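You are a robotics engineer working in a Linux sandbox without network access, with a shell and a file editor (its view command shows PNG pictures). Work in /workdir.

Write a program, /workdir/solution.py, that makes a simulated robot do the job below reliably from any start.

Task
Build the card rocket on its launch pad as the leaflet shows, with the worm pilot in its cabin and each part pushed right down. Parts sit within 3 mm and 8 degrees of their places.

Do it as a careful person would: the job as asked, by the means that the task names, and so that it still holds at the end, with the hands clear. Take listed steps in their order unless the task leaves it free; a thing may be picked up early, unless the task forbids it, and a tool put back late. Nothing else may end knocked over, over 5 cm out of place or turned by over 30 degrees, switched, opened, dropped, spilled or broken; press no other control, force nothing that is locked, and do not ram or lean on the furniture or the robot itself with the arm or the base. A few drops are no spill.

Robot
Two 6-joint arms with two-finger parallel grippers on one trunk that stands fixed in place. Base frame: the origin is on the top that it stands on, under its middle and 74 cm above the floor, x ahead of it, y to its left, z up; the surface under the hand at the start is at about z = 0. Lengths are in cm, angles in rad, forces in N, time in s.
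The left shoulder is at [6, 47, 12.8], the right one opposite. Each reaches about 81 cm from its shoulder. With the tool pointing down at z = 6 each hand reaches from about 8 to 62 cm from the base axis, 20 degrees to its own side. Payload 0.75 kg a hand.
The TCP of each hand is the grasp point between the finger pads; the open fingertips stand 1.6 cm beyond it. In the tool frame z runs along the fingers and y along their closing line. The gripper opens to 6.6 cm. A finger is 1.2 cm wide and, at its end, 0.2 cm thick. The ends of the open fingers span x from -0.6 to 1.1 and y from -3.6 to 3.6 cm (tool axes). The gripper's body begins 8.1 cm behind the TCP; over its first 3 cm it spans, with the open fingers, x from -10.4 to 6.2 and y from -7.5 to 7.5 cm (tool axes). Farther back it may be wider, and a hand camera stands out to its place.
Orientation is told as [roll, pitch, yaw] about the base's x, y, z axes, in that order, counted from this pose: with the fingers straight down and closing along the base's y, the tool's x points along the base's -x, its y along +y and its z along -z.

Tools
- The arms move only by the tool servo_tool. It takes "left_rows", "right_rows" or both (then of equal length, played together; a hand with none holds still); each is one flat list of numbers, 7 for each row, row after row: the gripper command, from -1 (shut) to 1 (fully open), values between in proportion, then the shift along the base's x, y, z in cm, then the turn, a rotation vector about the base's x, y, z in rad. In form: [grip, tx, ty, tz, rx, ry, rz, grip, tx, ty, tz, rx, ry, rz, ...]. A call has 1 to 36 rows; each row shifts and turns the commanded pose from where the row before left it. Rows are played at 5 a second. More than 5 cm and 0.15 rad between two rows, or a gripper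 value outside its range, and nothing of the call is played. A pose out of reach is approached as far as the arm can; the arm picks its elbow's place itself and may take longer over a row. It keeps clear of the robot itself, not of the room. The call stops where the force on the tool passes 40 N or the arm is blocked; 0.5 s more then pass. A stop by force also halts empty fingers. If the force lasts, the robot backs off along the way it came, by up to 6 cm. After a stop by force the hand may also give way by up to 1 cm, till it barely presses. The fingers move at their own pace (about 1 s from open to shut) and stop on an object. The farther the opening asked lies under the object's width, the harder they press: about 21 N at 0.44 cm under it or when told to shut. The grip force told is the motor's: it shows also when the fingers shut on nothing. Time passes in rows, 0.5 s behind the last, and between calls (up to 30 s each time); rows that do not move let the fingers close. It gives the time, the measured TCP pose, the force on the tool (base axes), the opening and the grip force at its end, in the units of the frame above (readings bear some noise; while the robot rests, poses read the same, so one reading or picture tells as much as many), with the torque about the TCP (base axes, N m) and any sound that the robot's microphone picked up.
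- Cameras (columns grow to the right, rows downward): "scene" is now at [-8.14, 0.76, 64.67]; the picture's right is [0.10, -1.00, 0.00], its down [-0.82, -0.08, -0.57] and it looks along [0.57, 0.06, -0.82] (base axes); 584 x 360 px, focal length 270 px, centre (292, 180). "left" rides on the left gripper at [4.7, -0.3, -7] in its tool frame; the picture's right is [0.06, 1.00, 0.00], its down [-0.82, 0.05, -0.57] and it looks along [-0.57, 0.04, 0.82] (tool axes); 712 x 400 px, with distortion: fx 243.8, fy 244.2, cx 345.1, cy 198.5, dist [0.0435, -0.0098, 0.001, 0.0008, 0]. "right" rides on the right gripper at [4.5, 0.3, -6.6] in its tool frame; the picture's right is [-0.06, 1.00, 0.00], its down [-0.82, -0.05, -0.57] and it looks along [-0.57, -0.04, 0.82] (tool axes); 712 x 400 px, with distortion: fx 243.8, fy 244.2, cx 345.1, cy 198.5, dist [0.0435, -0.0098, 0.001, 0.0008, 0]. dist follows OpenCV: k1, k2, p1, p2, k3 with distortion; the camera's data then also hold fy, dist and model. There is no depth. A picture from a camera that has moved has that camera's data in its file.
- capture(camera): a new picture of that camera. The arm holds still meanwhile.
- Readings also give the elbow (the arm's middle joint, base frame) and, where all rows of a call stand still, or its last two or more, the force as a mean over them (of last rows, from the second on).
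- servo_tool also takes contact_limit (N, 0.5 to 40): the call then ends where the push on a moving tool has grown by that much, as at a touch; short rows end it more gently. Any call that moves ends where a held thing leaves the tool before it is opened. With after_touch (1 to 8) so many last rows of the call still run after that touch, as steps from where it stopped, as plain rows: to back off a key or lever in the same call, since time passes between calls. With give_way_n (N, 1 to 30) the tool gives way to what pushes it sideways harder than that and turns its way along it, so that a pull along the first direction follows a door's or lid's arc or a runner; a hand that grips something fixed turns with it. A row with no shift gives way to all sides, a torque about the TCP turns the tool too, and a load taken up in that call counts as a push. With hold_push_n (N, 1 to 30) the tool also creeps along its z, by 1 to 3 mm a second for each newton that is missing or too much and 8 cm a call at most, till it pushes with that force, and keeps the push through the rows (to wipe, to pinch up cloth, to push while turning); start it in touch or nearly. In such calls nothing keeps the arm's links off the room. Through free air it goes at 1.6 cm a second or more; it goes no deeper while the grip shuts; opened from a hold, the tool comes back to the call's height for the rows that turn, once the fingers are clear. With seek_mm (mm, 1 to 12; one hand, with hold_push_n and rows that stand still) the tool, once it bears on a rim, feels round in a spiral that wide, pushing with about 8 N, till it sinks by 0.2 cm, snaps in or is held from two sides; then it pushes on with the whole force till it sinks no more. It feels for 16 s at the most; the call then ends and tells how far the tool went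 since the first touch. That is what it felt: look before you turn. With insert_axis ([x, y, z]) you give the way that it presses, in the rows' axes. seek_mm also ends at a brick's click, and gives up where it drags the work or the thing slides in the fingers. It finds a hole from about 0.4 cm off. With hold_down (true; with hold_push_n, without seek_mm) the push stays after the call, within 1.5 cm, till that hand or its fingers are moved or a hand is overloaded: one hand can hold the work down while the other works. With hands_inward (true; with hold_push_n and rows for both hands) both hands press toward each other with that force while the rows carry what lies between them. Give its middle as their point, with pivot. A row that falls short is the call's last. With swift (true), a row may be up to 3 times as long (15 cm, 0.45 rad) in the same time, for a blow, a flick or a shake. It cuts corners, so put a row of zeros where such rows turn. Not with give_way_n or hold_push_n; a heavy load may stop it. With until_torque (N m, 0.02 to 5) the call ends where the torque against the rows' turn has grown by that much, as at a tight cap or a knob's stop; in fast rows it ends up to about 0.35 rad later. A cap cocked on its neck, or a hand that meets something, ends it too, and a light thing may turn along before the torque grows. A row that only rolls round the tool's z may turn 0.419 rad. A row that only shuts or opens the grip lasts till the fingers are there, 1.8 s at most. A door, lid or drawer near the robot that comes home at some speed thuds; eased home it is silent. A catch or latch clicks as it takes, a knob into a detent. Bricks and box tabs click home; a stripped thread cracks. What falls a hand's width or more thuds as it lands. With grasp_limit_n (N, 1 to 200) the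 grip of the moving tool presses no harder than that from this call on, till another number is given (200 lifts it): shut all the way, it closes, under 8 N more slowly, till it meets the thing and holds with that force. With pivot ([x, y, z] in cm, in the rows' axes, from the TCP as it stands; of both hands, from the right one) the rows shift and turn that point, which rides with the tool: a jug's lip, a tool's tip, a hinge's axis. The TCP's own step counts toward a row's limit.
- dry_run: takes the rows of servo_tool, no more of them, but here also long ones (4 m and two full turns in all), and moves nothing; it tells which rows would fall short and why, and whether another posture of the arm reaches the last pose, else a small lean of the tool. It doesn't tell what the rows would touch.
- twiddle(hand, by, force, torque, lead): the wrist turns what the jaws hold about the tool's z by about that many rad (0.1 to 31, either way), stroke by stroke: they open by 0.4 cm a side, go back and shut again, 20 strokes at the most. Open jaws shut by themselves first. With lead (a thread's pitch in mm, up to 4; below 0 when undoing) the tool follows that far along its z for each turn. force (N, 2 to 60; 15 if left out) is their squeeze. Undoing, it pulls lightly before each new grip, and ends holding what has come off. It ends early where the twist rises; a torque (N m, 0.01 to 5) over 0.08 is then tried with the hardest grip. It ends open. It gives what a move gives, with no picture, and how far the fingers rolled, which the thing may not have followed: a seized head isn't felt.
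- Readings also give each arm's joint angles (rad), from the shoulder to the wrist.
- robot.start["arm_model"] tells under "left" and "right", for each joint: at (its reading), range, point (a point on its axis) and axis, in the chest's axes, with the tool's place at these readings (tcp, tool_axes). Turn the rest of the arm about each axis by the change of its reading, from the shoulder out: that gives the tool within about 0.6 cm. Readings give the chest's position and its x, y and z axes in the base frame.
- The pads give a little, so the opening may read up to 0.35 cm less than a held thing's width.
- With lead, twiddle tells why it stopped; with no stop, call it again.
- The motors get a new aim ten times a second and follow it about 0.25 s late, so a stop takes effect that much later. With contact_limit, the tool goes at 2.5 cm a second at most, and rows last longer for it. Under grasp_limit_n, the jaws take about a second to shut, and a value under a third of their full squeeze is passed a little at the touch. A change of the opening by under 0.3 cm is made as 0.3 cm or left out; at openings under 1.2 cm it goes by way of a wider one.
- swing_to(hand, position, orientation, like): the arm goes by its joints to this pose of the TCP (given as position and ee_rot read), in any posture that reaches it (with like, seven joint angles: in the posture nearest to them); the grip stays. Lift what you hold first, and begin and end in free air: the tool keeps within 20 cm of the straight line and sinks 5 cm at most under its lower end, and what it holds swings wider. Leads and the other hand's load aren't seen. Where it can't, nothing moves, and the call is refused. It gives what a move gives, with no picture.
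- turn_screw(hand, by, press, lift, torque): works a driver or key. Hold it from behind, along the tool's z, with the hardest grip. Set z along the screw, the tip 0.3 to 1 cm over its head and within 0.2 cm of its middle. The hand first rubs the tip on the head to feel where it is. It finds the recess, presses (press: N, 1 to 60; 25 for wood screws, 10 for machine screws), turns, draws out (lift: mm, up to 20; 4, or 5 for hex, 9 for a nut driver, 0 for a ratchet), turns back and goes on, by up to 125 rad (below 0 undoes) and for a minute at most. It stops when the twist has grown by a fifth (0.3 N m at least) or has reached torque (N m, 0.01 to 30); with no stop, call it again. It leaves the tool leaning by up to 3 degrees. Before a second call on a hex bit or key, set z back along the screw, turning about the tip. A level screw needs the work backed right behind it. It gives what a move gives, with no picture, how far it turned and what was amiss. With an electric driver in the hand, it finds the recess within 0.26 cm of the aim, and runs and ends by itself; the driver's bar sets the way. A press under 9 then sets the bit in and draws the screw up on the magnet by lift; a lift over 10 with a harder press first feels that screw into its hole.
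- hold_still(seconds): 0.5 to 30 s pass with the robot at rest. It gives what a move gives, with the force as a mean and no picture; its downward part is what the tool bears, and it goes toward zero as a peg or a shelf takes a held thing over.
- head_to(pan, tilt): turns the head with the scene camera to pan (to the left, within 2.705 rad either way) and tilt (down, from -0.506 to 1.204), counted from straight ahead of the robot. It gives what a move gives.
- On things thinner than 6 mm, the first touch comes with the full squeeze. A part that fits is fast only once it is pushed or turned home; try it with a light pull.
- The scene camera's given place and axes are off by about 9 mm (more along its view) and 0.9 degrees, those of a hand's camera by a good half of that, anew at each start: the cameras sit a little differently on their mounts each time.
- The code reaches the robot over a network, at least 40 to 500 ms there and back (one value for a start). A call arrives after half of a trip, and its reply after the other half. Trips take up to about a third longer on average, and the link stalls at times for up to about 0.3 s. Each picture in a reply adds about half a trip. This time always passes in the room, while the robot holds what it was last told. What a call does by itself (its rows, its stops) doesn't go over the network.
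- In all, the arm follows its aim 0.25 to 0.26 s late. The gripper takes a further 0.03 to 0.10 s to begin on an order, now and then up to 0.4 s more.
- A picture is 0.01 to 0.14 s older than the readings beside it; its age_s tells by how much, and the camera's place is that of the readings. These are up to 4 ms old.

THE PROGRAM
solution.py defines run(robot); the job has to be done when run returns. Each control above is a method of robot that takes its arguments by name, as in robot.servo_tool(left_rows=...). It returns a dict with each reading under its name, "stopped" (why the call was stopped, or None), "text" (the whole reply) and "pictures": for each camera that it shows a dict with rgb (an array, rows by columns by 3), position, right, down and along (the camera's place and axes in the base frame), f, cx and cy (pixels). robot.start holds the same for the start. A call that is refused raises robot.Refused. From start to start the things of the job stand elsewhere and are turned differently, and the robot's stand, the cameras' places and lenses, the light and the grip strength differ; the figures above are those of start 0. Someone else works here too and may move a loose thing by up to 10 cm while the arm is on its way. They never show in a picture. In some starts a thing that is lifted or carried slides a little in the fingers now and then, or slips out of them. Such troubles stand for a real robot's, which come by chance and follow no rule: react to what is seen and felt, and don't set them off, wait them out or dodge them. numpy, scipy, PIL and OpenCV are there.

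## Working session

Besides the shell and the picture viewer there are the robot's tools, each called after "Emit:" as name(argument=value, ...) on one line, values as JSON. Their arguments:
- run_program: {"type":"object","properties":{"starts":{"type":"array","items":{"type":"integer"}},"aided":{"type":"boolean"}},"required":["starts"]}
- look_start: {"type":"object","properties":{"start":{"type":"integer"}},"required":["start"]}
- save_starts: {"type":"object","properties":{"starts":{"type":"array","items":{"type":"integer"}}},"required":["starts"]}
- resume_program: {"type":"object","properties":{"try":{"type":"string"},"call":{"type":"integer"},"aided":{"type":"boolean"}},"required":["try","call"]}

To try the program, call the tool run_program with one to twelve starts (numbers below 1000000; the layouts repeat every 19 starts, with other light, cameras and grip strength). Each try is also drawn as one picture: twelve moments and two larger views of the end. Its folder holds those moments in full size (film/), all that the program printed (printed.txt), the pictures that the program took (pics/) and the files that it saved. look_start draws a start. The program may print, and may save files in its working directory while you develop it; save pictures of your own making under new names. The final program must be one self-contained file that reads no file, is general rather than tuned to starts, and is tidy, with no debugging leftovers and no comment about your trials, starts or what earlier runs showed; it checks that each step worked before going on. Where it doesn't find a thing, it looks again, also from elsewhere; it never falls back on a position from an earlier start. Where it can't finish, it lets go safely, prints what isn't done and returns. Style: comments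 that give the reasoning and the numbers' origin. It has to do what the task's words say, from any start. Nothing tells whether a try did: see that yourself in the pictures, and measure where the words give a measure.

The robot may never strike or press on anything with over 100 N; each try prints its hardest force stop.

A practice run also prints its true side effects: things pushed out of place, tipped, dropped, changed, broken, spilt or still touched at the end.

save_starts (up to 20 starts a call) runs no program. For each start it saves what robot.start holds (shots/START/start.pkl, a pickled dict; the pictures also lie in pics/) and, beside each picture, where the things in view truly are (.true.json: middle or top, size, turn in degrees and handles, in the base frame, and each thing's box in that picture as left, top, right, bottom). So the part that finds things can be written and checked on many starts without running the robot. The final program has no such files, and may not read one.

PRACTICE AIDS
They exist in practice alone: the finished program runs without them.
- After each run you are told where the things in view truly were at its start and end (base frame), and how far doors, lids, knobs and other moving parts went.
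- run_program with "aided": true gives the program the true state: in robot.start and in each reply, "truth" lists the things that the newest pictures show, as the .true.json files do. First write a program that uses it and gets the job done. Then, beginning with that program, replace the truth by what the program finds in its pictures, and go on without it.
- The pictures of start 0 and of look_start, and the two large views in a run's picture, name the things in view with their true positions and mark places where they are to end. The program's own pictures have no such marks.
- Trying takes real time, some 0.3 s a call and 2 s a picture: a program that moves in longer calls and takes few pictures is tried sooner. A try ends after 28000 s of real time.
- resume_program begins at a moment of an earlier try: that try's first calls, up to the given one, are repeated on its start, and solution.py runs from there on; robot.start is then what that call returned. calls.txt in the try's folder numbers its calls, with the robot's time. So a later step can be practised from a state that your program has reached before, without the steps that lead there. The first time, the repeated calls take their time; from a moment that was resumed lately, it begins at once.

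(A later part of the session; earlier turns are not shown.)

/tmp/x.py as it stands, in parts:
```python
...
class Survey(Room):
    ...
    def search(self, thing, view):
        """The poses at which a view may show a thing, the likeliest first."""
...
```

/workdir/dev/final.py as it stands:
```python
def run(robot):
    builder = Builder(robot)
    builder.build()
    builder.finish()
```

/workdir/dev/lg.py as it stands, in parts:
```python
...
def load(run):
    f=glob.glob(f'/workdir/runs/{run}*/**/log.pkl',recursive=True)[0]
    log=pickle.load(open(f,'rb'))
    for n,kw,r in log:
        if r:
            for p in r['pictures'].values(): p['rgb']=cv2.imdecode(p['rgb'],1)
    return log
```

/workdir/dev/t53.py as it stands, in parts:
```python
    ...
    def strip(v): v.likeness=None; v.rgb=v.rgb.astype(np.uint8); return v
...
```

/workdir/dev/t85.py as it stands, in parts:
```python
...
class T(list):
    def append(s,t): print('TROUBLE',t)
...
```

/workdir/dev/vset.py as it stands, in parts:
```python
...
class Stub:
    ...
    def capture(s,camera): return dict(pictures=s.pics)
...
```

View /workdir/runs/037_start17111/film.png

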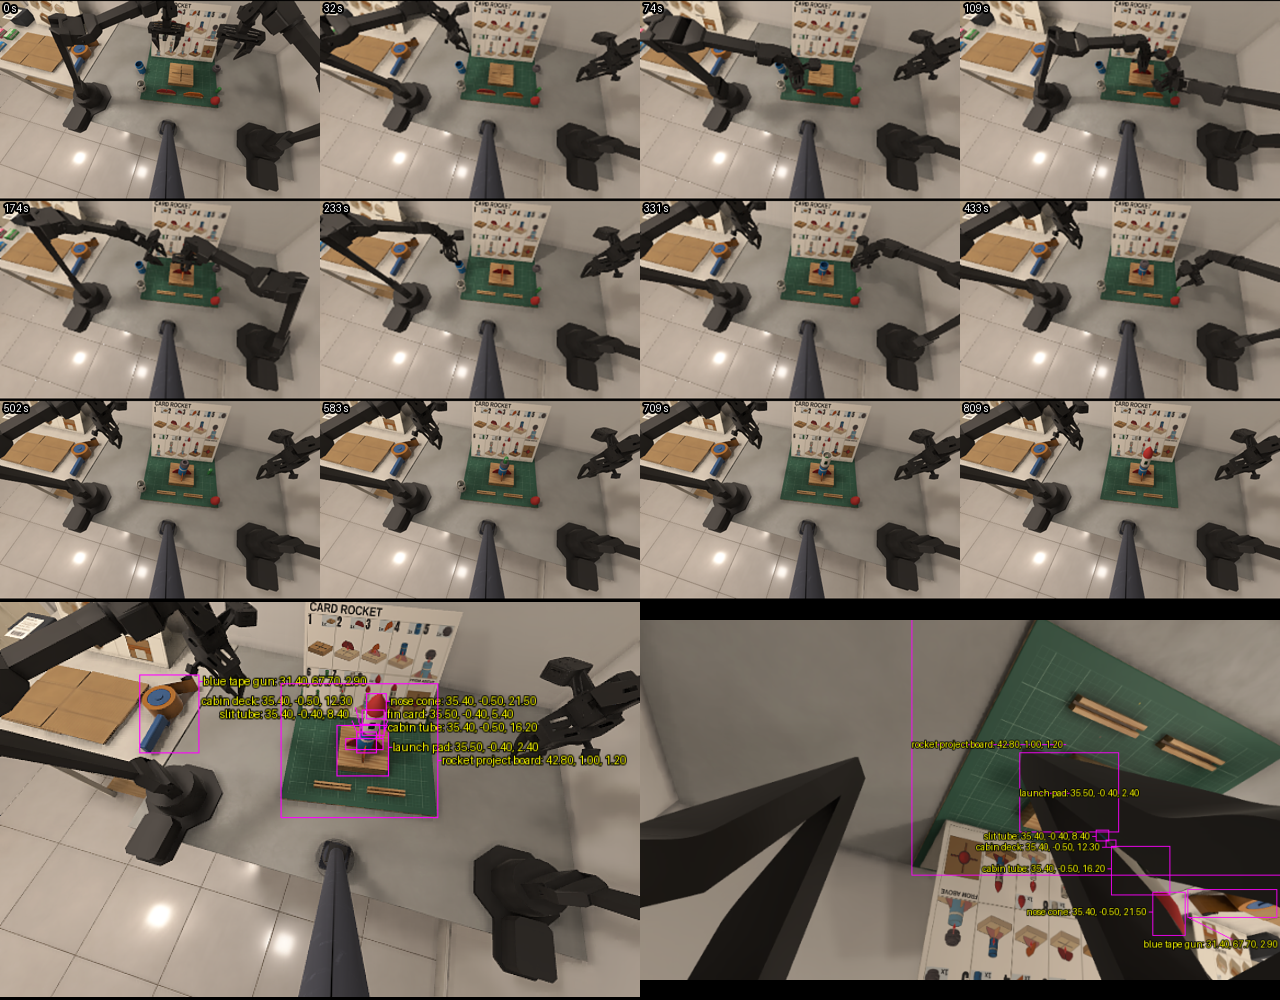

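```bash
cd /workdir/dev; cat fin.py; python3 fin.py; wc ../solution.py; cp ../solution.py old/final_038.py; grep -n "LOG\|DEBUG\|TRUE(\|truth\|open(" ../solution.py; sed -n 1,40p ../solution.py
```

```text
"pieces without their logging -> solution.py (or argv[1]); lints it"
import glob,re,ast,sys,collections
src=''.join(open(f).read().rstrip('\n')+'\n\n\n' for f in sorted(glob.glob('/workdir/dev/p[0-9]_*.py')))+open('/workdir/dev/final.py').read()
src=''.join(l for l in src.splitlines(True) if not re.match(r'\s*(LOG|DEBUG)\(',l) and not l.rstrip().endswith('# dev'))
open(sys.argv[1] if len(sys.argv)>1 else '/workdir/solution.py','w').write(src)
tree=ast.parse(src); print(src.count('\n'),'lines')
for i,l in enumerate(src.split('\n')):
    if len(l)>100 or l!=l.rstrip(): print('long',i+1,l)
used=collections.Counter()
for n in ast.walk(tree):
    if isinstance(n,ast.Name) and isinstance(n.ctx,ast.Load): used[n.id]+=1
    if isinstance(n,ast.Attribute) and isinstance(n.ctx,ast.Load): used[n.attr]+=1
for n in ast.walk(tree):
    if isinstance(n,(ast.FunctionDef,ast.ClassDef)) and not used[n.name] and n.name not in('__init__','run'): print('unused',n.name)
    if isinstance(n,ast.Attribute) and isinstance(n.ctx,ast.Store) and not used[n.attr]: print('unused attr',n.attr)
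    if isinstance(n,ast.FunctionDef):
        L={m.id for m in ast.walk(n) if isinstance(m,ast.Name) and isinstance(m.ctx,ast.Load)}
        for m in ast.walk(n):
            if isinstance(m,ast.Name) and isinstance(m.ctx,ast.Store) and m.id not in L and m.id!='_': print('unused local',n.name,m.id)
        for a in n.args.args+n.args.kwonlyargs:
            if a.arg not in L: print('unused arg',n.name,a.arg)
for n in tree.body:
    if isinstance(n,ast.Assign):
        for m in ast.walk(n):
            if isinstance(m,ast.Name) and isinstance(m.ctx,ast.Store) and not used[m.id]: print('unused global',m.id)
1941 lines
 1941 12183 95162 ../solution.py
"""Builds the card rocket on its launch pad.

The leaflet's order is: the red fin card into the slot that runs with the pad's grain, the orange
card across it, the slit tube over both, the cabin deck, the worm pilot (facing out along an orange
fin), the cabin tube (its windows over the fins) and the nose cone.

The parts' lead-ins are 2 mm wide, while the hands and cameras lie centimetres and degrees from
where they are read. So the work goes by sight:

- Fit lays the edges of known shapes on those in the pictures. All poses come from it.
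- Survey calibrates both arms and all three cameras on the pad, and finds the parts.
- Planner picks a grasp that suits both a part's resting place and its seat, or else a place to
  put it down and take it anew.
- Builder lines each part up in both hands' pictures, pushes it home and measures how it sits.

A step that fails raises Trouble; the hands then get clear, and the work goes on from a fresh look.
Lengths are in cm, angles in rad, forces in N. A pose is a 4 x 4 matrix, mostly in the base frame.
"""

import itertools
import math

import cv2
import numpy as np
from scipy.optimize import least_squares
from scipy.spatial.transform import Rotation

# ---------------------------------------------------------------- geometry

X, Y, Z = np.eye(3)


def first(entry):
    return entry[0]


def unit(v):
    v = np.asarray(v, float)
    return v / np.maximum(np.linalg.norm(v, axis=-1, keepdims=True), 1e-12)
```

Emit:
run_program(starts=[19000,19001,19003,19005,19008,19010,19012,19013,19016,19017])

```text
start 19000: the program ran to its end; ended at 726 s after 483 calls; force stops 0; side effects: none; picture: runs/038_start19000/film.png
truly, at the start (base frame, cm): launch pad middle [33.6, -0.2, 2.4], turned -89.0 degrees; fin card middle [20.0, 7.6, 3.6], turned -89.0 degrees; fin card middle [20.3, -8.4, 3.6], turned -89.0 degrees; slit tube middle [29.0, 25.3, 4.0], turned 72.0 degrees; cabin deck middle [43.2, -14.9, 2.7], turned -12.0 degrees; worm pilot middle [23.5, -16.3, 3.4], turned -116.0 degrees; cabin tube middle [37.4, 16.4, 4.1], turned 19.0 degrees; nose cone middle [32.4, -21.4, 4.2], turned -157.0 degrees; rocket project board middle [41.1, -0.1, 1.2], turned -89.0 degrees; rocket leaflet middle [57.0, 0.2, 14.2], turned -89.0 degrees
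truly, at the end (base frame, cm): launch pad middle [33.5, -0.2, 2.4], turned -89.0 degrees; fin card middle [33.5, -0.1, 5.4], turned -89.0 degrees; fin card middle [33.5, -0.1, 5.4], turned -179.0 degrees; slit tube middle [33.5, -0.2, 8.4], turned 91.0 degrees; cabin deck middle [33.5, -0.1, 12.3], turned 19.0 degrees; worm pilot middle [33.6, -0.2, 15.5], turned -89.0 degrees; cabin tube middle [33.5, -0.1, 16.2], turned 0.0 degrees; nose cone middle [33.5, -0.1, 21.5], turned -127.0 degrees; blue tape gun middle [31.4, 67.7, 2.9], turned 5.0 degrees; rocket project board middle [41.1, -0.1, 1.2], turned -89.0 degrees
The rocket is built.

start 19001: the program ran to its end; ended at 669 s after 468 calls; force stops 0; side effects: none; picture: runs/038_start19001/film.png
truly, at the start (base frame, cm): launch pad middle [31.9, -4.8, 2.4], turned 143.0 degrees; fin card middle [15.9, 0.9, 3.6], turned -80.0 degrees; fin card middle [18.7, -14.9, 3.6], turned -80.0 degrees; slit tube middle [22.5, 15.1, 4.5], turned 71.0 degrees; cabin deck middle [41.9, -19.3, 2.7], turned -80.0 degrees; worm pilot middle [24.8, -25.0, 3.4], turned 7.0 degrees; cabin tube middle [32.0, 16.7, 4.1], turned 160.0 degrees; nose cone middle [15.7, -22.9, 4.2], turned -3.0 degrees; rocket leaflet middle [53.6, -0.5, 14.2], turned -80.0 degrees; rocket project board middle [38.0, -3.3, 1.2], turned -80.0 degrees
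truly, at the end (base frame, cm): launch pad middle [31.8, -4.6, 2.4], turned 143.0 degrees; fin card middle [31.8, -4.7, 5.4], turned -37.0 degrees; fin card middle [31.8, -4.6, 5.4], turned -127.0 degrees; slit tube middle [31.8, -4.7, 8.4], turned 53.0 degrees; cabin deck middle [31.8, -4.7, 12.3], turned -66.0 degrees; worm pilot middle [31.8, -4.7, 15.5], turned 143.0 degrees; cabin tube middle [31.8, -4.7, 16.2], turned 143.0 degrees; nose cone middle [31.8, -4.7, 21.5], turned -21.0 degrees; blue tape gun middle [26.3, 62.7, 2.9], turned 5.0 degrees; rocket project board middle [38.0, -3.3, 1.2], turned -80.0 degrees; rocket leaflet middle [53.6, -0.5, 14.2], turned -80.0 degrees
Setback: the slit tube is no longer where it was.
The rocket is built.

start 19003: the program ran to its end; ended at 796 s after 515 calls; force stops 0; side effects: none; picture: runs/038_start19003/film.png
truly, at the start (base frame, cm): launch pad middle [29.8, -9.0, 2.4], turned -93.0 degrees; fin card middle [16.7, -0.4, 3.6], turned -93.0 degrees; fin card middle [16.0, -16.4, 3.6], turned -93.0 degrees; slit tube middle [33.9, 20.6, 2.4], turned 176.0 degrees; cabin deck middle [32.8, -29.4, 2.7], turned -179.0 degrees; worm pilot middle [18.9, -28.2, 3.4], turned -41.0 degrees; cabin tube middle [34.9, 5.9, 4.1], turned -115.0 degrees; nose cone middle [25.4, -31.3, 4.2], turned 33.0 degrees; blue tape gun middle [26.3, 62.7, 2.9], turned 5.0 degrees; rocket leaflet middle [53.2, -10.0, 14.2], turned -93.0 degrees
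truly, at the end (base frame, cm): launch pad middle [29.8, -9.0, 2.4], turned -93.0 degrees; fin card middle [29.8, -8.9, 5.4], turned -93.0 degrees; fin card middle [29.9, -9.0, 5.4], turned 177.0 degrees; slit tube middle [29.8, -8.9, 8.4], turned -3.0 degrees; cabin deck middle [29.9, -8.9, 12.3], turned -151.0 degrees; worm pilot middle [29.9, -9.0, 15.5], turned -91.0 degrees; cabin tube middle [29.9, -8.9, 16.2], turned -93.0 degrees; nose cone middle [29.8, -8.9, 21.5], turned 63.0 degrees; rocket project board middle [37.3, -9.3, 1.2], turned -93.0 degrees; rocket leaflet middle [53.2, -10.0, 14.2], turned -93.0 degrees; blue tape gun middle [26.3, 62.7, 2.9], turned 5.0 degrees
The rocket is built.

start 19005: the program ran to its end; ended at 588 s after 474 calls; force stops 0; side effects: none; picture: runs/038_start19005/film.png
truly, at the start (base frame, cm): launch pad middle [37.5, -2.4, 2.4], turned 160.0 degrees; fin card middle [24.2, 9.4, 3.6], turned -96.0 degrees; fin card middle [22.6, -6.5, 3.6], turned -96.0 degrees; slit tube middle [46.0, 21.8, 4.5], turned 55.0 degrees; cabin deck middle [21.5, -17.3, 2.7], turned -79.0 degrees; worm pilot middle [32.6, -16.6, 3.4], turned -76.0 degrees; cabin tube middle [24.5, 21.4, 4.1], turned -114.0 degrees; nose cone middle [42.3, -20.7, 4.2], turned 144.0 degrees; rocket project board middle [44.3, -0.6, 1.2], turned -96.0 degrees; rocket leaflet middle [60.1, -2.1, 14.2], turned -96.0 degrees
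truly, at the end (base frame, cm): launch pad middle [37.6, -2.3, 2.4], turned 160.0 degrees; fin card middle [37.5, -2.3, 5.4], turned -20.0 degrees; fin card middle [37.5, -2.3, 5.4], turned -110.0 degrees; slit tube middle [37.5, -2.3, 8.4], turned 70.0 degrees; cabin deck middle [37.5, -2.4, 12.3], turned -95.0 degrees; worm pilot middle [37.4, -2.3, 15.5], turned 159.0 degrees; cabin tube middle [37.5, -2.4, 16.2], turned -111.0 degrees; nose cone middle [37.4, -2.4, 21.5], turned 154.0 degrees; blue tape gun middle [31.4, 67.7, 2.9], turned 5.0 degrees; rocket project board middle [44.3, -0.6, 1.2], turned -96.0 degrees
The rocket is built.

start 19008: the program ran to its end; ended at 763 s after 536 calls; force stops 0; side effects: none; picture: runs/038_start19008/film.png
truly, at the start (base frame, cm): launch pad middle [26.0, -1.2, 2.4], turned -92.0 degrees; fin card middle [12.8, 7.3, 3.6], turned -92.0 degrees; fin card middle [12.3, -8.7, 3.6], turned -92.0 degrees; slit tube middle [31.8, 13.7, 4.5], turned 74.0 degrees; cabin deck middle [34.0, -19.7, 2.7], turned 102.0 degrees; worm pilot middle [16.7, -26.4, 1.1], turned -11.0 degrees; cabin tube middle [26.4, 24.0, 3.7], turned 51.0 degrees; nose cone middle [17.2, -16.5, 4.2], turned -153.0 degrees; rocket leaflet middle [49.4, -2.0, 14.2], turned -92.0 degrees; rocket project board middle [33.5, -1.4, 1.2], turned -92.0 degrees
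truly, at the end (base frame, cm): launch pad middle [26.0, -1.1, 2.4], turned -92.0 degrees; fin card middle [26.1, -1.1, 5.4], turned -92.0 degrees; fin card middle [26.1, -1.1, 5.4], turned 178.0 degrees; slit tube middle [26.0, -1.1, 8.4], turned 88.0 degrees; cabin deck middle [26.1, -1.1, 12.3], turned 132.0 degrees; worm pilot middle [26.2, -1.2, 15.5], turned -92.0 degrees; cabin tube middle [26.1, -1.1, 16.2], turned -3.0 degrees; nose cone middle [26.1, -1.0, 21.5], turned 177.0 degrees; rocket project board middle [33.5, -1.4, 1.2], turned -92.0 degrees; rocket leaflet middle [49.4, -2.0, 14.2], turned -92.0 degrees; blue tape gun middle [21.3, 67.7, 2.9], turned 5.0 degrees
The rocket is built.

start 19010: the program ran to its end; ended at 572 s after 458 calls; force stops 0; side effects: none; picture: runs/038_start19010/film.png
truly, at the start (base frame, cm): launch pad middle [28.7, -2.5, 2.4], turned -90.0 degrees; fin card middle [15.2, 5.5, 3.6], turned -90.0 degrees; fin card middle [15.2, -10.5, 3.6], turned -90.0 degrees; slit tube middle [27.9, 18.5, 4.5], turned 114.0 degrees; cabin deck middle [37.3, -21.9, 2.7], turned 165.0 degrees; worm pilot middle [19.6, -26.7, 2.5], turned 102.0 degrees; cabin tube middle [19.4, 16.7, 4.1], turned -58.0 degrees; nose cone middle [2.7, -16.4, 2.0], turned 72.0 degrees; rocket leaflet middle [52.1, -2.5, 14.2], turned -90.0 degrees; rocket project board middle [36.2, -2.5, 1.2], turned -90.0 degrees
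truly, at the end (base frame, cm): launch pad middle [28.7, -2.5, 2.4], turned -89.0 degrees; fin card middle [28.7, -2.5, 5.4], turned -89.0 degrees; fin card middle [28.7, -2.5, 5.4], turned -179.0 degrees; slit tube middle [28.7, -2.5, 8.4], turned 91.0 degrees; cabin deck middle [28.6, -2.5, 12.3], turned -165.0 degrees; worm pilot middle [28.6, -2.5, 15.5], turned -89.0 degrees; cabin tube middle [28.6, -2.5, 16.2], turned -90.0 degrees; nose cone middle [28.6, -2.5, 21.5], turned 56.0 degrees; rocket project board middle [36.2, -2.5, 1.2], turned -90.0 degrees; blue tape gun middle [21.3, 67.7, 2.9], turned 5.0 degrees; rocket leaflet middle [52.1, -2.5, 14.2], turned -90.0 degrees
The rocket is built.

start 19012: the program ran to its end; ended at 685 s after 499 calls; force stops 0; side effects: none; picture: runs/038_start19012/film.png
truly, at the start (base frame, cm): launch pad middle [33.4, -1.3, 2.4], turned -81.0 degrees; fin card middle [18.8, 4.5, 3.6], turned -81.0 degrees; fin card middle [21.2, -11.3, 3.6], turned -81.0 degrees; slit tube middle [26.2, 20.0, 4.5], turned -144.0 degrees; cabin deck middle [42.4, -24.6, 2.3], turned 99.0 degrees; worm pilot middle [33.7, -16.1, 3.4], turned -175.0 degrees; cabin tube middle [27.4, 12.3, 4.1], turned -167.0 degrees; nose cone middle [34.0, -21.5, 4.2], turned 15.0 degrees; rocket project board middle [40.8, -0.2, 1.2], turned -81.0 degrees; rocket leaflet middle [56.4, 2.2, 14.2], turned -81.0 degrees
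truly, at the end (base frame, cm): launch pad middle [33.4, -1.3, 2.4], turned -81.0 degrees; fin card middle [33.4, -1.3, 5.4], turned -81.0 degrees; fin card middle [33.4, -1.3, 5.4], turned -171.0 degrees; slit tube middle [33.4, -1.3, 8.4], turned -171.0 degrees; cabin deck middle [33.4, -1.3, 12.3], turned -137.0 degrees; worm pilot middle [33.4, -1.4, 15.5], turned -81.0 degrees; cabin tube middle [33.4, -1.3, 16.2], turned -171.0 degrees; nose cone middle [33.4, -1.4, 21.5], turned 45.0 degrees; blue tape gun middle [31.4, 67.7, 2.9], turned 5.0 degrees; rocket project board middle [40.8, -0.2, 1.2], turned -81.0 degrees
Setback: the fingers did not get the cabin tube.
The rocket is built.

start 19013: the program ran to its end; ended at 930 s after 578 calls; force stops 0; side effects: none; picture: runs/038_start19013/film.png
truly, at the start (base frame, cm): launch pad middle [31.0, -7.3, 2.4], turned -93.0 degrees; fin card middle [17.9, 1.4, 3.6], turned -93.0 degrees; fin card middle [17.1, -14.6, 3.6], turned -93.0 degrees; slit tube middle [22.5, 12.2, 4.5], turned 99.0 degrees; cabin deck middle [39.6, -26.3, 2.7], turned -3.0 degrees; worm pilot middle [25.3, -32.6, 1.1], turned 164.0 degrees; cabin tube middle [39.3, 17.7, 3.6], turned -18.0 degrees; nose cone middle [29.6, -24.2, 4.2], turned -93.0 degrees; rocket project board middle [38.5, -7.7, 1.2], turned -93.0 degrees; rocket leaflet middle [54.3, -8.5, 14.2], turned -93.0 degrees
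truly, at the end (base frame, cm): launch pad middle [31.0, -7.2, 2.4], turned -94.0 degrees; fin card middle [31.0, -7.3, 5.4], turned -94.0 degrees; fin card middle [31.0, -7.3, 5.4], turned 176.0 degrees; slit tube middle [31.0, -7.3, 8.4], turned 86.0 degrees; cabin deck middle [30.9, -7.3, 12.3], turned -2.0 degrees; worm pilot middle [30.9, -7.3, 15.5], turned -88.0 degrees; cabin tube middle [30.9, -7.3, 16.2], turned -95.0 degrees; nose cone middle [30.9, -7.4, 21.5], turned -95.0 degrees; rocket project board middle [38.5, -7.7, 1.2], turned -93.0 degrees; blue tape gun middle [26.3, 62.7, 2.9], turned 5.0 degrees; rocket leaflet middle [54.3, -8.5, 14.2], turned -93.0 degrees
Setback: the fingers did not get the cabin deck.
The rocket is built.

start 19016: the program ran to its end; ended at 573 s after 469 calls; force stops 0; side effects: none; picture: runs/038_start19016/film.png
truly, at the start (base frame, cm): launch pad middle [27.7, -6.2, 2.4], turned 138.0 degrees; fin card middle [13.8, 2.5, 3.6], turned -88.0 degrees; fin card middle [14.4, -13.5, 3.6], turned -88.0 degrees; slit tube middle [30.9, 12.1, 4.5], turned 167.0 degrees; cabin deck middle [36.0, -26.3, 2.7], turned -125.0 degrees; worm pilot middle [18.4, -24.5, 3.4], turned 172.0 degrees; cabin tube middle [27.4, 24.1, 3.2], turned -50.0 degrees; nose cone middle [27.4, -24.6, 4.2], turned 4.0 degrees; rocket leaflet middle [50.9, -4.2, 14.2], turned -88.0 degrees; rocket project board middle [35.1, -4.8, 1.2], turned -88.0 degrees
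truly, at the end (base frame, cm): launch pad middle [27.7, -6.2, 2.4], turned 138.0 degrees; fin card middle [27.8, -6.3, 5.4], turned -42.0 degrees; fin card middle [27.7, -6.3, 5.4], turned -132.0 degrees; slit tube middle [27.7, -6.3, 8.4], turned 138.0 degrees; cabin deck middle [27.7, -6.3, 12.3], turned -80.0 degrees; worm pilot middle [27.7, -6.4, 15.5], turned 136.0 degrees; cabin tube middle [27.7, -6.3, 16.2], turned -43.0 degrees; nose cone middle [27.7, -6.4, 21.5], turned 20.0 degrees; rocket project board middle [35.1, -4.8, 1.2], turned -88.0 degrees; rocket leaflet middle [50.9, -4.2, 14.2], turned -88.0 degrees; blue tape gun middle [21.4, 67.7, 2.9], turned 5.0 degrees
The rocket is built.

start 19017: the program ran to its end; ended at 563 s after 444 calls; force stops 0; side effects: none; picture: runs/038_start19017/film.png
truly, at the start (base frame, cm): launch pad middle [34.9, 3.4, 2.4], turned 117.0 degrees; fin card middle [20.5, 9.0, 3.6], turned -92.0 degrees; fin card middle [19.9, -7.0, 3.6], turned -92.0 degrees; slit tube middle [32.3, 26.2, 4.0], turned -55.0 degrees; cabin deck middle [18.9, -19.1, 2.7], turned 128.0 degrees; worm pilot middle [30.8, -13.1, 3.4], turned 159.0 degrees; cabin tube middle [40.5, 18.8, 4.1], turned 29.0 degrees; nose cone middle [28.3, -24.3, 3.7], turned -84.0 degrees; rocket project board middle [41.2, 0.3, 1.2], turned -92.0 degrees; rocket leaflet middle [57.1, -0.3, 14.2], turned -92.0 degrees
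truly, at the end (base frame, cm): launch pad middle [34.9, 3.4, 2.4], turned 117.0 degrees; fin card middle [34.9, 3.4, 5.4], turned -63.0 degrees; fin card middle [34.9, 3.4, 5.4], turned -153.0 degrees; slit tube middle [34.9, 3.4, 8.4], turned -153.0 degrees; cabin deck middle [34.9, 3.4, 12.3], turned 126.0 degrees; worm pilot middle [34.8, 3.5, 15.5], turned 117.0 degrees; cabin tube middle [34.9, 3.5, 16.2], turned 27.0 degrees; nose cone middle [34.9, 3.4, 21.5], turned 63.0 degrees; blue tape gun middle [26.3, 67.7, 2.9], turned 5.0 degrees; rocket project board middle [41.2, 0.3, 1.2], turned -92.0 degrees
The rocket is built.
```

```bash
cd /workdir; ls runs/038_start19012 runs/038_start19012/pics | head -40; ls runs/038_start19012/pics | wc -l; head -c 1500 runs/038_start19012/calls.txt; cat runs/038_start19012/printed.txt
```

```text
runs/038_start19012:
calls.txt
film
film.png
pics
printed.txt
solution.py

runs/038_start19012/pics:
000_left.json
000_left.png
000_right.json
000_right.png
000_scene.json
000_scene.png
004_scene.json
004_scene.png
007_left.json
007_left.png
009_left.json
009_left.png
012_left.json
012_left.png
014_left.json
014_left.png
017_left.json
017_left.png
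019_left.json
019_left.png
022_left.json
022_left.png
026_right.json
026_right.png
028_right.json
028_right.png
031_right.json
031_right.png
033_right.json
033_right.png
036_right.json
236
1 4.7 s servo_tool
2 7.2 s servo_tool
3 7.5 s capture
4 13.3 s servo_tool
5 13.5 s capture
6 16.5 s servo_tool
7 16.7 s capture
8 21.4 s servo_tool
9 21.6 s capture
10 24.1 s servo_tool
11 24.3 s capture
12 29.1 s servo_tool
13 29.3 s capture
14 31.8 s servo_tool
15 32.0 s capture
16 36.0 s servo_tool
17 36.2 s capture
18 38.8 s servo_tool
19 41.2 s servo_tool
20 41.4 s capture
21 44.6 s servo_tool
22 44.8 s capture
23 49.7 s servo_tool
24 49.9 s capture
25 52.8 s servo_tool
26 53.0 s capture
27 57.4 s servo_tool
28 57.6 s capture
29 60.2 s servo_tool
30 60.4 s capture
31 64.2 s servo_tool
32 64.4 s capture
33 68.9 s servo_tool
34 69.2 s capture
35 69.6 s capture
36 71.0 s servo_tool
37 75.2 s servo_tool
38 75.4 s capture
39 78.6 s servo_tool
40 78.9 s capture
41 81.0 s servo_tool
42 82.4 s servo_tool
43 82.6 s capture
44 83.8 s servo_tool
45 84.7 s servo_tool
46 85.6 s servo_tool
47 86.5 s servo_tool
48 87.4 s servo_tool
49 88.3 s servo_tool
50 89.2 s servo_tool
51 90.1 s servo_tool
52 91.0 s servo_tool
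53 92.0 s servo_tool
54 92.9 s servo_tool
55 93.8 s servo_tool
56 94.7 s servo_tool
57 96.3 s servo_tool
58 98.1 s servo_tool
59 101.3 s servo_tool
60 102.6 s servo_tool
61 105.8 s servo_tool
62 105.9 s capture
63 106.2 s capture
64 107.3 s servo_tool
65 108.2 s servo_tool
66 109.2 s servo_tool
67 109.4 s capture
68 109.7 s capture
69 110.9 s servo_tool
70 111.9 s servo_tool
71 112.8 s servo_tool
72 113.7 s servo_tool
73 114.6 s servo_tool
74 115.5 s servo_tool
75 116.4 s serSetback: the fingers did not get the cabin tube.
The rocket is built.
```

View /workdir/runs/038_start19012/film.png

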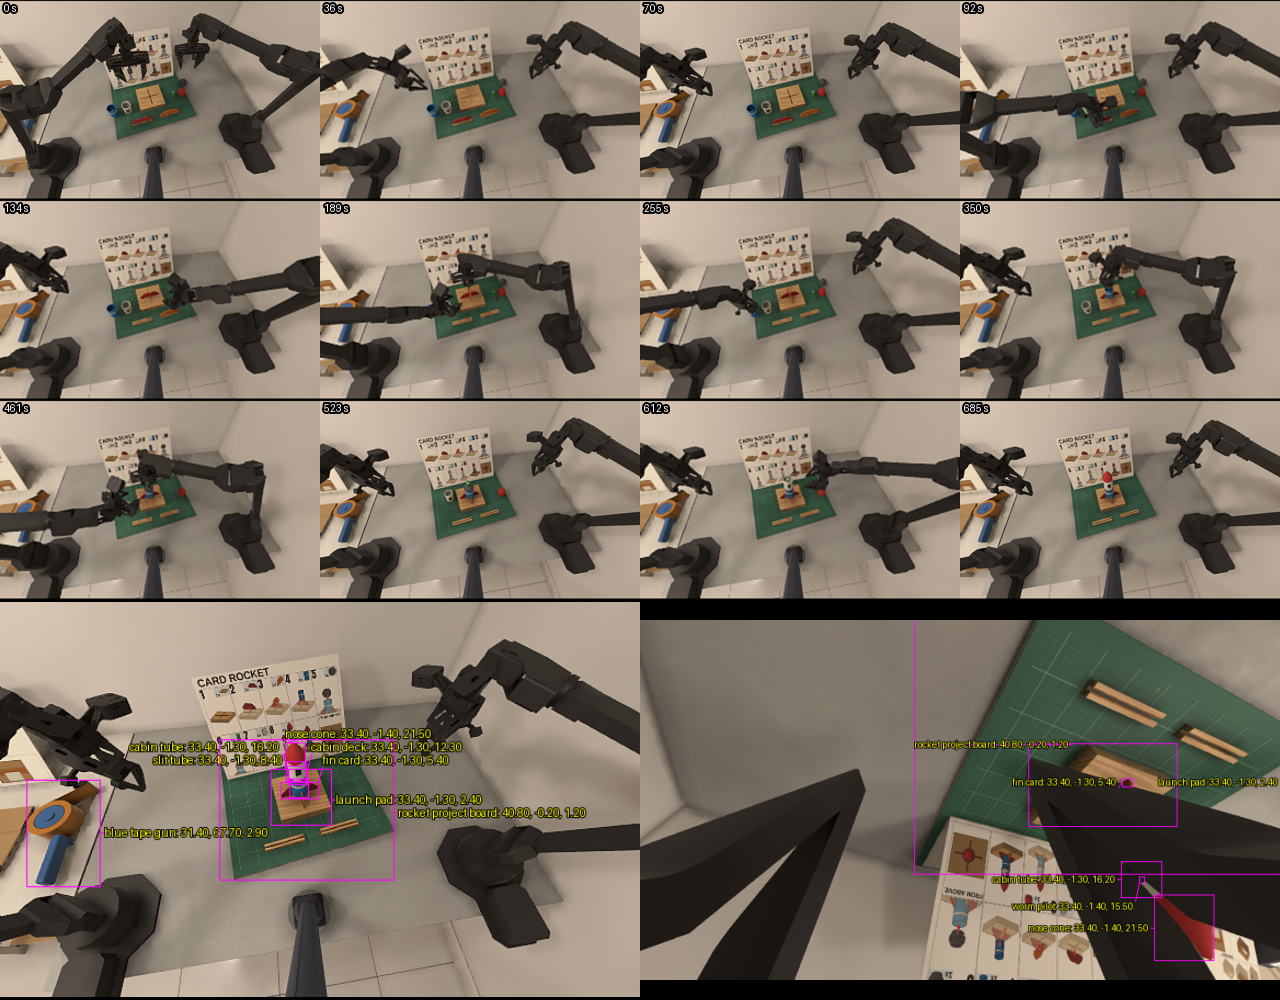

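View /workdir/runs/038_start19013/film.png

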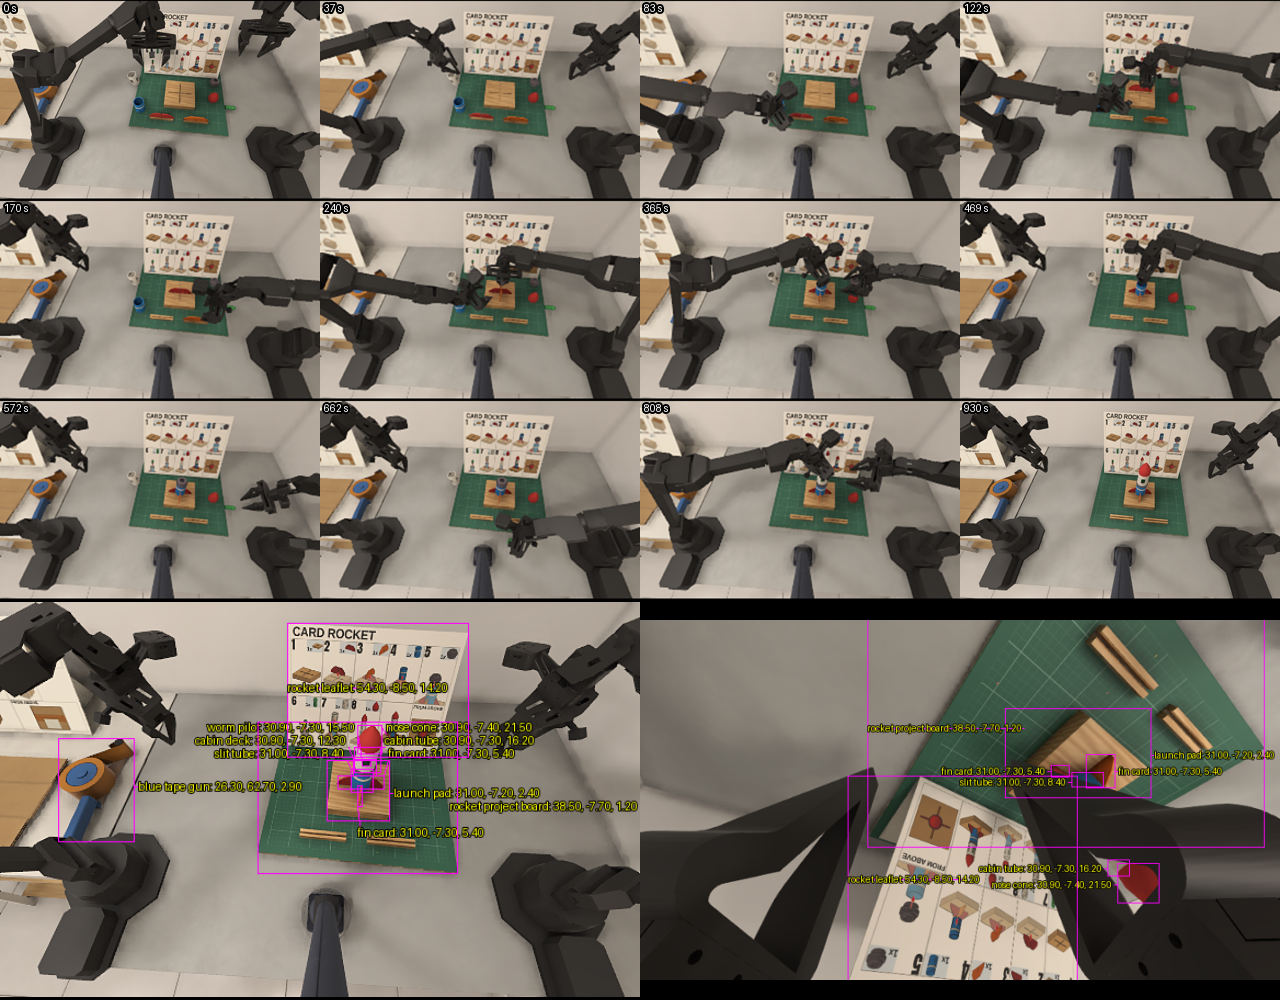

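```bash
cd /workdir; for s in 19001 19012 19013; do echo $s; ls runs/038_start$s/pics | grep png | sed 's/.png//;s/_scene/S/;s/_left/l/;s/_right/r/' | tr '\n' ' '; echo; done
```

```text
19001
000l 000r 000S 004S 007l 009l 012l 014l 017l 019l 022l 026r 028r 031r 033r 036r 038r 041r 044S 045S 049l 051l 055l 085l 086r 095l 096r 104l 105r 109l 110r 114S 117r 120r 123r 143r 144l 151r 152l 179r 180l 184r 185l 188S 191l 193l 197l 201S 204l 206l 211r 228r 230r 234r 235l 240r 241l 258r 259l 262r 263l 267S 270r 272r 275r 296r 299r 302r 303l 308r 309l 318r 319l 322r 323l 326S 329r 331r 333r 336r 353r 355r 359r 360l 367r 368l 378r 379l 383r 384l 387S 390l 392l 395l 415l 417l 420l 421r 434l 435r 452l 453r 457l 458r 461S 464r 466r 469r 484r 486r 489r 490l 494r 495l 506r 507l 510r 511l 
19012
000l 000r 000S 004S 007l 009l 012l 014l 017l 019l 022l 026r 028r 031r 033r 036r 038r 041r 043S 044S 048l 050l 054l 077l 078r 082l 083r 103l 104r 107l 108r 112S 115r 118r 121r 142r 143l 151r 152l 182r 183l 186r 187l 191S 194l 196l 200l 214l 216l 219l 220r 226l 227r 250l 251r 254l 256r 259S 262r 264r 268r 283r 286r 289r 290l 296r 297l 315r 316l 319r 320l 324S 327r 329r 331r 335r 350r 352r 356r 357l 363r 364l 376r 377l 380r 381l 384S 387l 389l 392l 414S 417l 419l 422l 446l 448l 451l 452r 461l 462r 479l 480r 483l 484r 488S 491r 493r 496r 514r 517r 520r 521l 525r 526l 536r 537l 540r 541l 
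19013
000l 000r 000S 004S 007l 009l 012l 014l 017l 019l 022l 026r 028r 031r 033r 036r 038r 041r 044S 045S 049l 051l 057r 076r 077l 088r 089l 102r 103l 106r 107l 111S 114r 117r 120r 141r 142l 155r 156l 160r 161l 187r 188l 192r 193l 196S 199l 201l 205l 223l 225l 229l 230r 241l 242r 265l 266r 270l 271r 274S 277r 279r 282r 304S 307r 309r 312r 334r 336r 340r 341l 351r 352l 359r 360l 363r 364l 381r 382l 385r 386l 389S 392r 394r 398r 413r 415r 435S 438r 440r 442r 445r 462r 464r 467r 468l 476r 477l 492r 493l 496r 497l 500S 503l 505l 508l 524l 527l 530l 531r 538l 539r 541l 542r 562l 563r 566l 567r 570S 573r 575r 578r 592r 594r 598r 599l 605r 606l 619r 620l 623r 624l 
```

```bash
cd /workdir; python3 - <<'E'
import cv2,numpy as np
def row(s,names):
    ims=[]
    for n in names:
        im=cv2.imread(f'runs/038_start{s}/pics/{n}.png')
        if 'scene' in n: im=im[40:260,120:470]
        im=cv2.resize(im,(480,290)); cv2.putText(im,f'{s} {n}',(4,16),0,.55,(0,255,255),1); ims.append(im)
    return np.hstack(ims)
cv2.imwrite('v/m038.png',np.vstack([row(19012,['384_scene','392_left','414_scene']),row(19013,['274_scene','282_right','304_scene']),row(19001,['188_scene','197_left','201_scene'])]))
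E
```

```text
(no output)
```

View /workdir/v/m038.png

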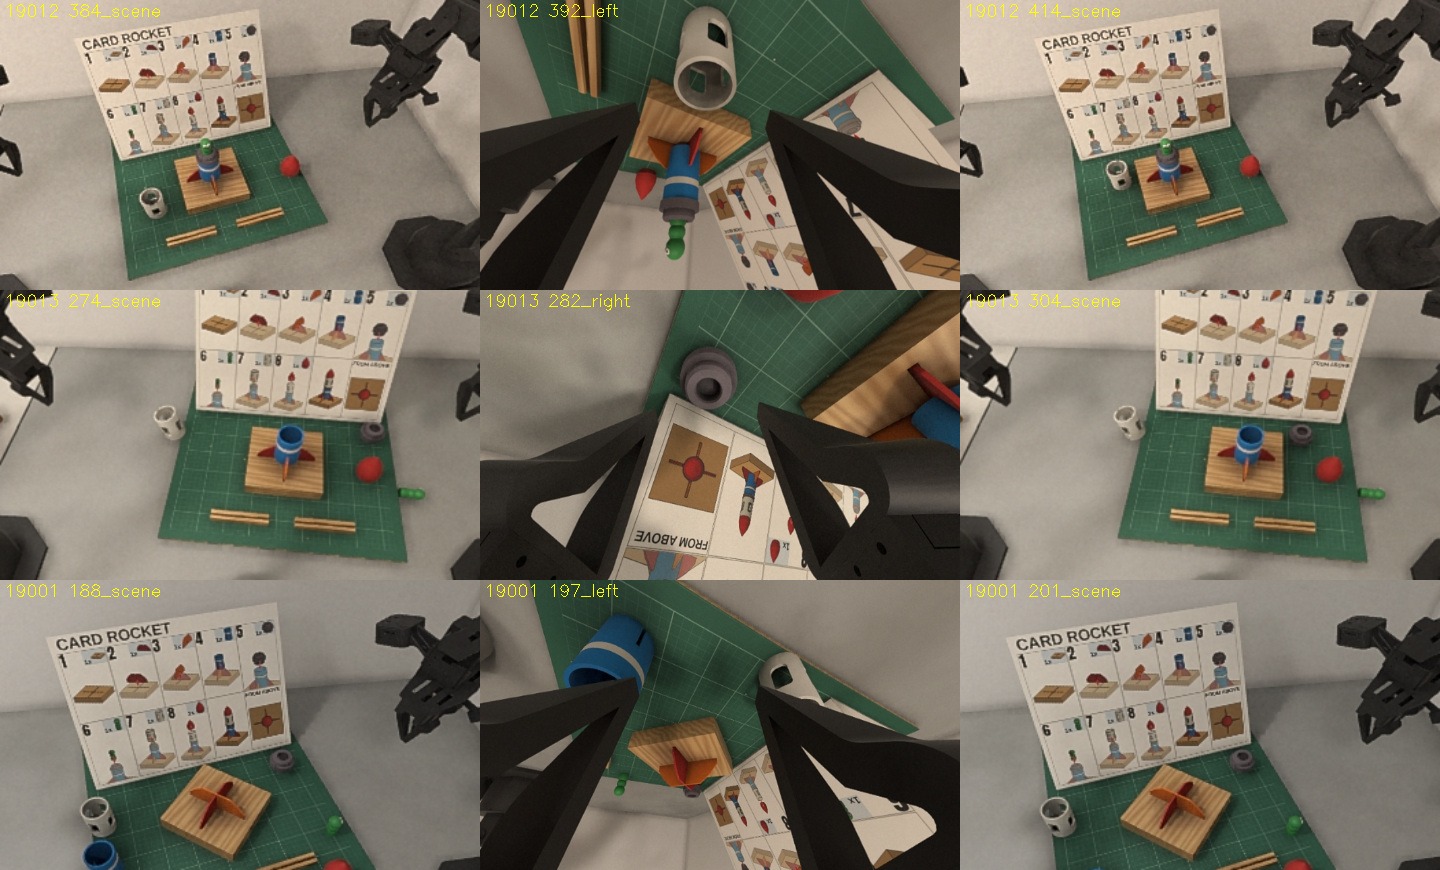

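```bash
cd /workdir; cat > dev/t99.py <<'E'
import glob,re,numpy as np,sys
for d in sorted(sum([glob.glob('/workdir/runs/%s*'%a) for a in sys.argv[1:]],[])):
    try: L=open(d+'/out.txt').read().split('\n')
    except: continue
    offs=[];on=False
    for l in L:
        w=l.split()
        if len(w)<2: continue
        if w[1]=='plan': on=w[2]=='worm'; offs=[]
        if on and w[1]=='off':
            a=re.findall(r'\[(.*?)\]',l); offs.append('%.1f@%.1f'%(np.degrees(float(a[2].split()[2])),-float(a[1].split()[2])))
        m=re.search(r'placed worm pilot \[(.*?)\] (\S+) (\S+) (.*)',l)
        if m:
            t=eval(m.group(4)); ty=((t[0][1]+180)%360-180) if t else None
            print(d[14:],'meas %.1f true %s'%(float(m.group(3)),ty),offs)
E
python3 dev/t99.py 033 034 035 036 037
```

```text
033_start9501 meas -2.0 true -2.0 ['-0.2@2.5', '0.5@1.8', '0.8@-0.1']
033_start9505 meas -1.4 true -1.0 ['2.5@2.4', '0.2@1.9', '0.1@-0.0']
033_start9516 meas -1.8 true -1.0 ['-3.2@2.4', '1.0@2.1', '0.9@-0.1']
033_start9517 meas 0.1 true -1.0 ['-0.1@2.9', '-0.3@1.8', '-0.5@0.1']
033_start9520 meas -0.4 true 0.0 ['1.5@2.5', '-1.1@1.9', '-1.1@0.0']
033_start9524 meas -0.5 true 0.0 ['1.5@2.3', '-0.1@1.6', '-0.6@-0.0']
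033_start9535 meas -2.2 true 0.0 ['-2.7@2.7', '0.6@1.7', '-0.1@-0.1']
033_start9536 meas -0.7 true 0.0 ['-2.8@2.9', '0.3@1.9', '0.2@-0.1']
033_start9543 meas -0.8 true 1.0 ['0.8@2.5', '0.1@1.9', '0.1@0.0', '-0.1@2.2', '-0.2@-0.1']
033_start9555 meas -0.6 true -1.0 ['-0.2@3.3', '0.5@2.0', '0.7@-0.0']
034_start11400 meas 1.0 true 1.0 ['-0.6@2.5', '0.3@1.9', '0.3@-0.1']
034_start11402 meas 0.2 true 0.0 ['-5.7@3.6', '-0.4@2.0', '-0.7@-0.1']
034_start11404 meas 0.3 true 0.0 ['-0.1@2.0', '0.2@1.4', '0.2@-0.0']
034_start11407 meas 0.3 true -1.0 ['-1.8@2.5', '0.2@1.6', '-0.4@-0.1']
034_start11408 meas -0.0 true 0.0 ['1.0@2.2', '0.1@1.7', '0.3@-0.1']
034_start11409 meas 1.8 true 0.0 ['0.5@3.1', '-0.1@1.9', '-0.2@-0.1']
034_start11411 meas 0.8 true -1.0 ['-1.6@2.7', '0.4@2.0', '0.9@0.0']
034_start11412 meas 1.7 true 0.0 ['0.8@3.0', '0.2@1.8', '0.0@-0.1']
034_start11414 meas 0.5 true 0.0 ['-1.7@2.5', '0.3@1.7', '0.1@-0.1']
034_start11418 meas 0.6 true 1.0 ['2.1@2.4', '0.1@2.0', '0.2@-0.1']
035_start13301 meas -1.2 true -2.0 ['-0.7@2.3', '0.7@1.4', '0.5@-0.1']
035_start13303 meas 0.6 true 0.0 ['0.8@2.1', '-0.4@1.9', '-1.1@-0.0']
035_start13306 meas 0.9 true 1.0 ['3.4@2.6', '-0.3@1.8', '-0.5@-0.2']
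035_start13310 meas -1.0 true -1.0 ['-0.3@2.0', '0.4@1.6', '0.1@-0.1']
035_start13313 meas 1.1 true 1.0 ['-0.1@2.4', '-0.1@1.9', '-0.4@-0.1']
035_start13315 meas 1.1 true 2.0 ['0.6@2.4', '-0.3@1.8', '-0.7@-0.1']
035_start13316 meas -1.1 true 0.0 ['-0.5@2.5', '0.3@1.9', '-0.2@-0.0']
035_start13317 meas -2.0 true 1.0 ['-0.6@4.5', '0.1@1.5', '0.6@-0.1']
035_start9505 meas -0.9 true 0.0 ['-3.9@1.2', '-0.1@1.9', '-0.1@-0.1']
035_start9535 meas -0.7 true 0.0 ['-0.7@2.2', '0.6@1.8', '0.6@-0.0']
036_start15200 meas 1.8 true 1.0 ['8.0@2.4', '0.3@1.7', '1.3@-0.1']
036_start15202 meas 1.4 true 1.0 ['2.0@2.2', '-1.0@1.6', '-1.1@-0.0']
036_start15207 meas -0.1 true 0.0 ['4.5@2.4', '0.2@2.0', '0.1@-0.1']
036_start15211 meas 1.8 true 1.0 ['-0.1@2.7', '-0.0@1.9', '-0.3@-0.0']
036_start15211 meas 1.4 true 2.0 ['0.6@4.4', '-0.1@1.7', '-1.1@-0.1']
036_start15212 meas 1.1 true -1.0 ['0.2@2.9', '-0.1@1.5', '0.2@-0.1']
037_start17100 meas -0.6 true -1.0 ['0.1@2.3', '-0.1@1.5', '0.3@-0.1']
037_start17102 meas 0.7 true 0.0 ['-3.0@2.9', '-0.0@1.3', '0.4@-0.0']
037_start17107 meas 1.3 true 1.0 ['-0.2@2.7', '-0.6@1.9', '-0.3@-0.1']
037_start17111 meas 1.9 true 1.0 ['-1.3@3.2', '-0.1@1.5', '-0.2@-0.1']
037_start17112 meas 1.1 true 0.0 ['-1.0@2.7', '0.3@1.8', '0.3@-0.0']
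037_start17115 meas 1.8 true 2.0 ['6.2@2.4', '-0.6@1.9', '-0.5@-0.1']
```

```bash
cd /workdir; cat > dev/t100.py <<'E'
import glob,pickle,numpy as np,sys
for d in sorted(sum([glob.glob('/workdir/runs/%s*'%a) for a in sys.argv[1:]],[])):
    try: log=pickle.load(open(d+'/log.pkl','rb'))
    except FileNotFoundError: continue
    L=[l.strip() for l in open(d+'/out.txt') if l.startswith('[')]
    pl=[int(l[1:l.index(']')]) for l in L if 'placed worm' in l]
    if not pl: continue
    def stage(i):
        s=[l for l in L if int(l[1:l.index(']')])<=i and l.split()[1] in('plan','placed','push','settled','took','off')]
        p=[l for l in s if l.split()[1]=='plan']
        return p[-1].split()[2]+':'+s[-1].split()[1]
    last=None;out=[];cur={}
    for i,(n,kw,r) in enumerate(log):
        for t in r.get('truth',[]): cur[t['name']]=t['yaw']
        if i<pl[-1]-1: continue
        v=tuple((cur[k]-cur['launch pad']+180)%360-180 for k in('worm pilot','cabin deck'))
        if last is None: last=v; d0=v[1]; out.append('%d'%v[0])
        if abs(v[0]-last[0])>=2: out.append('@%d %s w%d d%d'%(i,stage(i),v[0],v[1]-d0)); last=v
    print(d[14:],'end %d'%v[0],out)
E
timeout 550 python3 dev/t100.py 033 034 035 037
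```

```text
033_start9501 end -1 ['-2']
033_start9505 end -6 ['-1', '@469 nose:push w-4 d0', '@492 nose:push w-6 d0']
033_start9516 end 1 ['-1', '@476 nose:push w1 d0']
033_start9517 end 0 ['-1']
033_start9520 end 0 ['0']
033_start9524 end 0 ['0']
033_start9535 end 0 ['0']
033_start9536 end 0 ['0']
033_start9543 end 1 ['1']
033_start9555 end -3 ['-1', '@349 cabin:push w-3 d-2']
034_start11400 end 0 ['1']
034_start11402 end 0 ['0']
034_start11404 end 1 ['0']
034_start11407 end -1 ['-1']
034_start11408 end 0 ['0']
034_start11409 end 0 ['0']
034_start11411 end 0 ['-1']
034_start11412 end 1 ['0']
034_start11414 end 0 ['0']
034_start11418 end 1 ['1']
035_start13301 end -2 ['-2']
035_start13303 end 0 ['0']
035_start13306 end 2 ['1']
035_start13310 end -1 ['-1']
035_start13313 end 1 ['1']
035_start13315 end 2 ['2']
035_start13316 end 0 ['0']
035_start13317 end 1 ['1']
035_start9505 end 3 ['0', '@355 cabin:push w3 d4']
035_start9535 end -1 ['0']
037_start17100 end -1 ['-1']
037_start17102 end 0 ['0']
037_start17107 end 1 ['1']
037_start17111 end 1 ['1']
037_start17112 end 0 ['0']
037_start17115 end 2 ['2']
```

```bash
cd /workdir; python3 - <<'E'
import os
P=sorted(f[:-4] for f in os.listdir('runs/038_start19013/pics') if f.endswith('png') and not f.startswith('000'))
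C=[l.split()[0] for l in open('runs/038_start19013/calls.txt') if 'capture' in l]
print(len(P),len(C)); print([(p,c) for p,c in zip(P,C)][-36:])
E
cat > solution.py <<'E'
def run(robot):
    r = robot.capture(camera="left"); s = robot.capture(camera="right"); t = robot.capture(camera="scene")
    for x in (r, s, t):
        print([(t["name"], t["centre"], t["yaw"], t["tilt"]) for t in x["truth"] if t["name"] in ("worm pilot", "cabin deck", "launch pad", "cabin tube")])
E
```

```text
129 129
[('476_right', '432'), ('477_left', '433'), ('492_right', '447'), ('493_left', '448'), ('496_right', '451'), ('497_left', '452'), ('500_scene', '455'), ('503_left', '458'), ('505_left', '460'), ('508_left', '463'), ('524_left', '479'), ('527_left', '481'), ('530_left', '484'), ('531_right', '485'), ('538_left', '492'), ('539_right', '493'), ('541_left', '495'), ('542_right', '496'), ('562_left', '515'), ('563_right', '516'), ('566_left', '519'), ('567_right', '520'), ('570_scene', '523'), ('573_right', '526'), ('575_right', '528'), ('578_right', '531'), ('592_right', '545'), ('594_right', '547'), ('598_right', '550'), ('599_left', '551'), ('605_right', '557'), ('606_left', '558'), ('619_right', '571'), ('620_left', '572'), ('623_right', '575'), ('624_left', '576')]
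```

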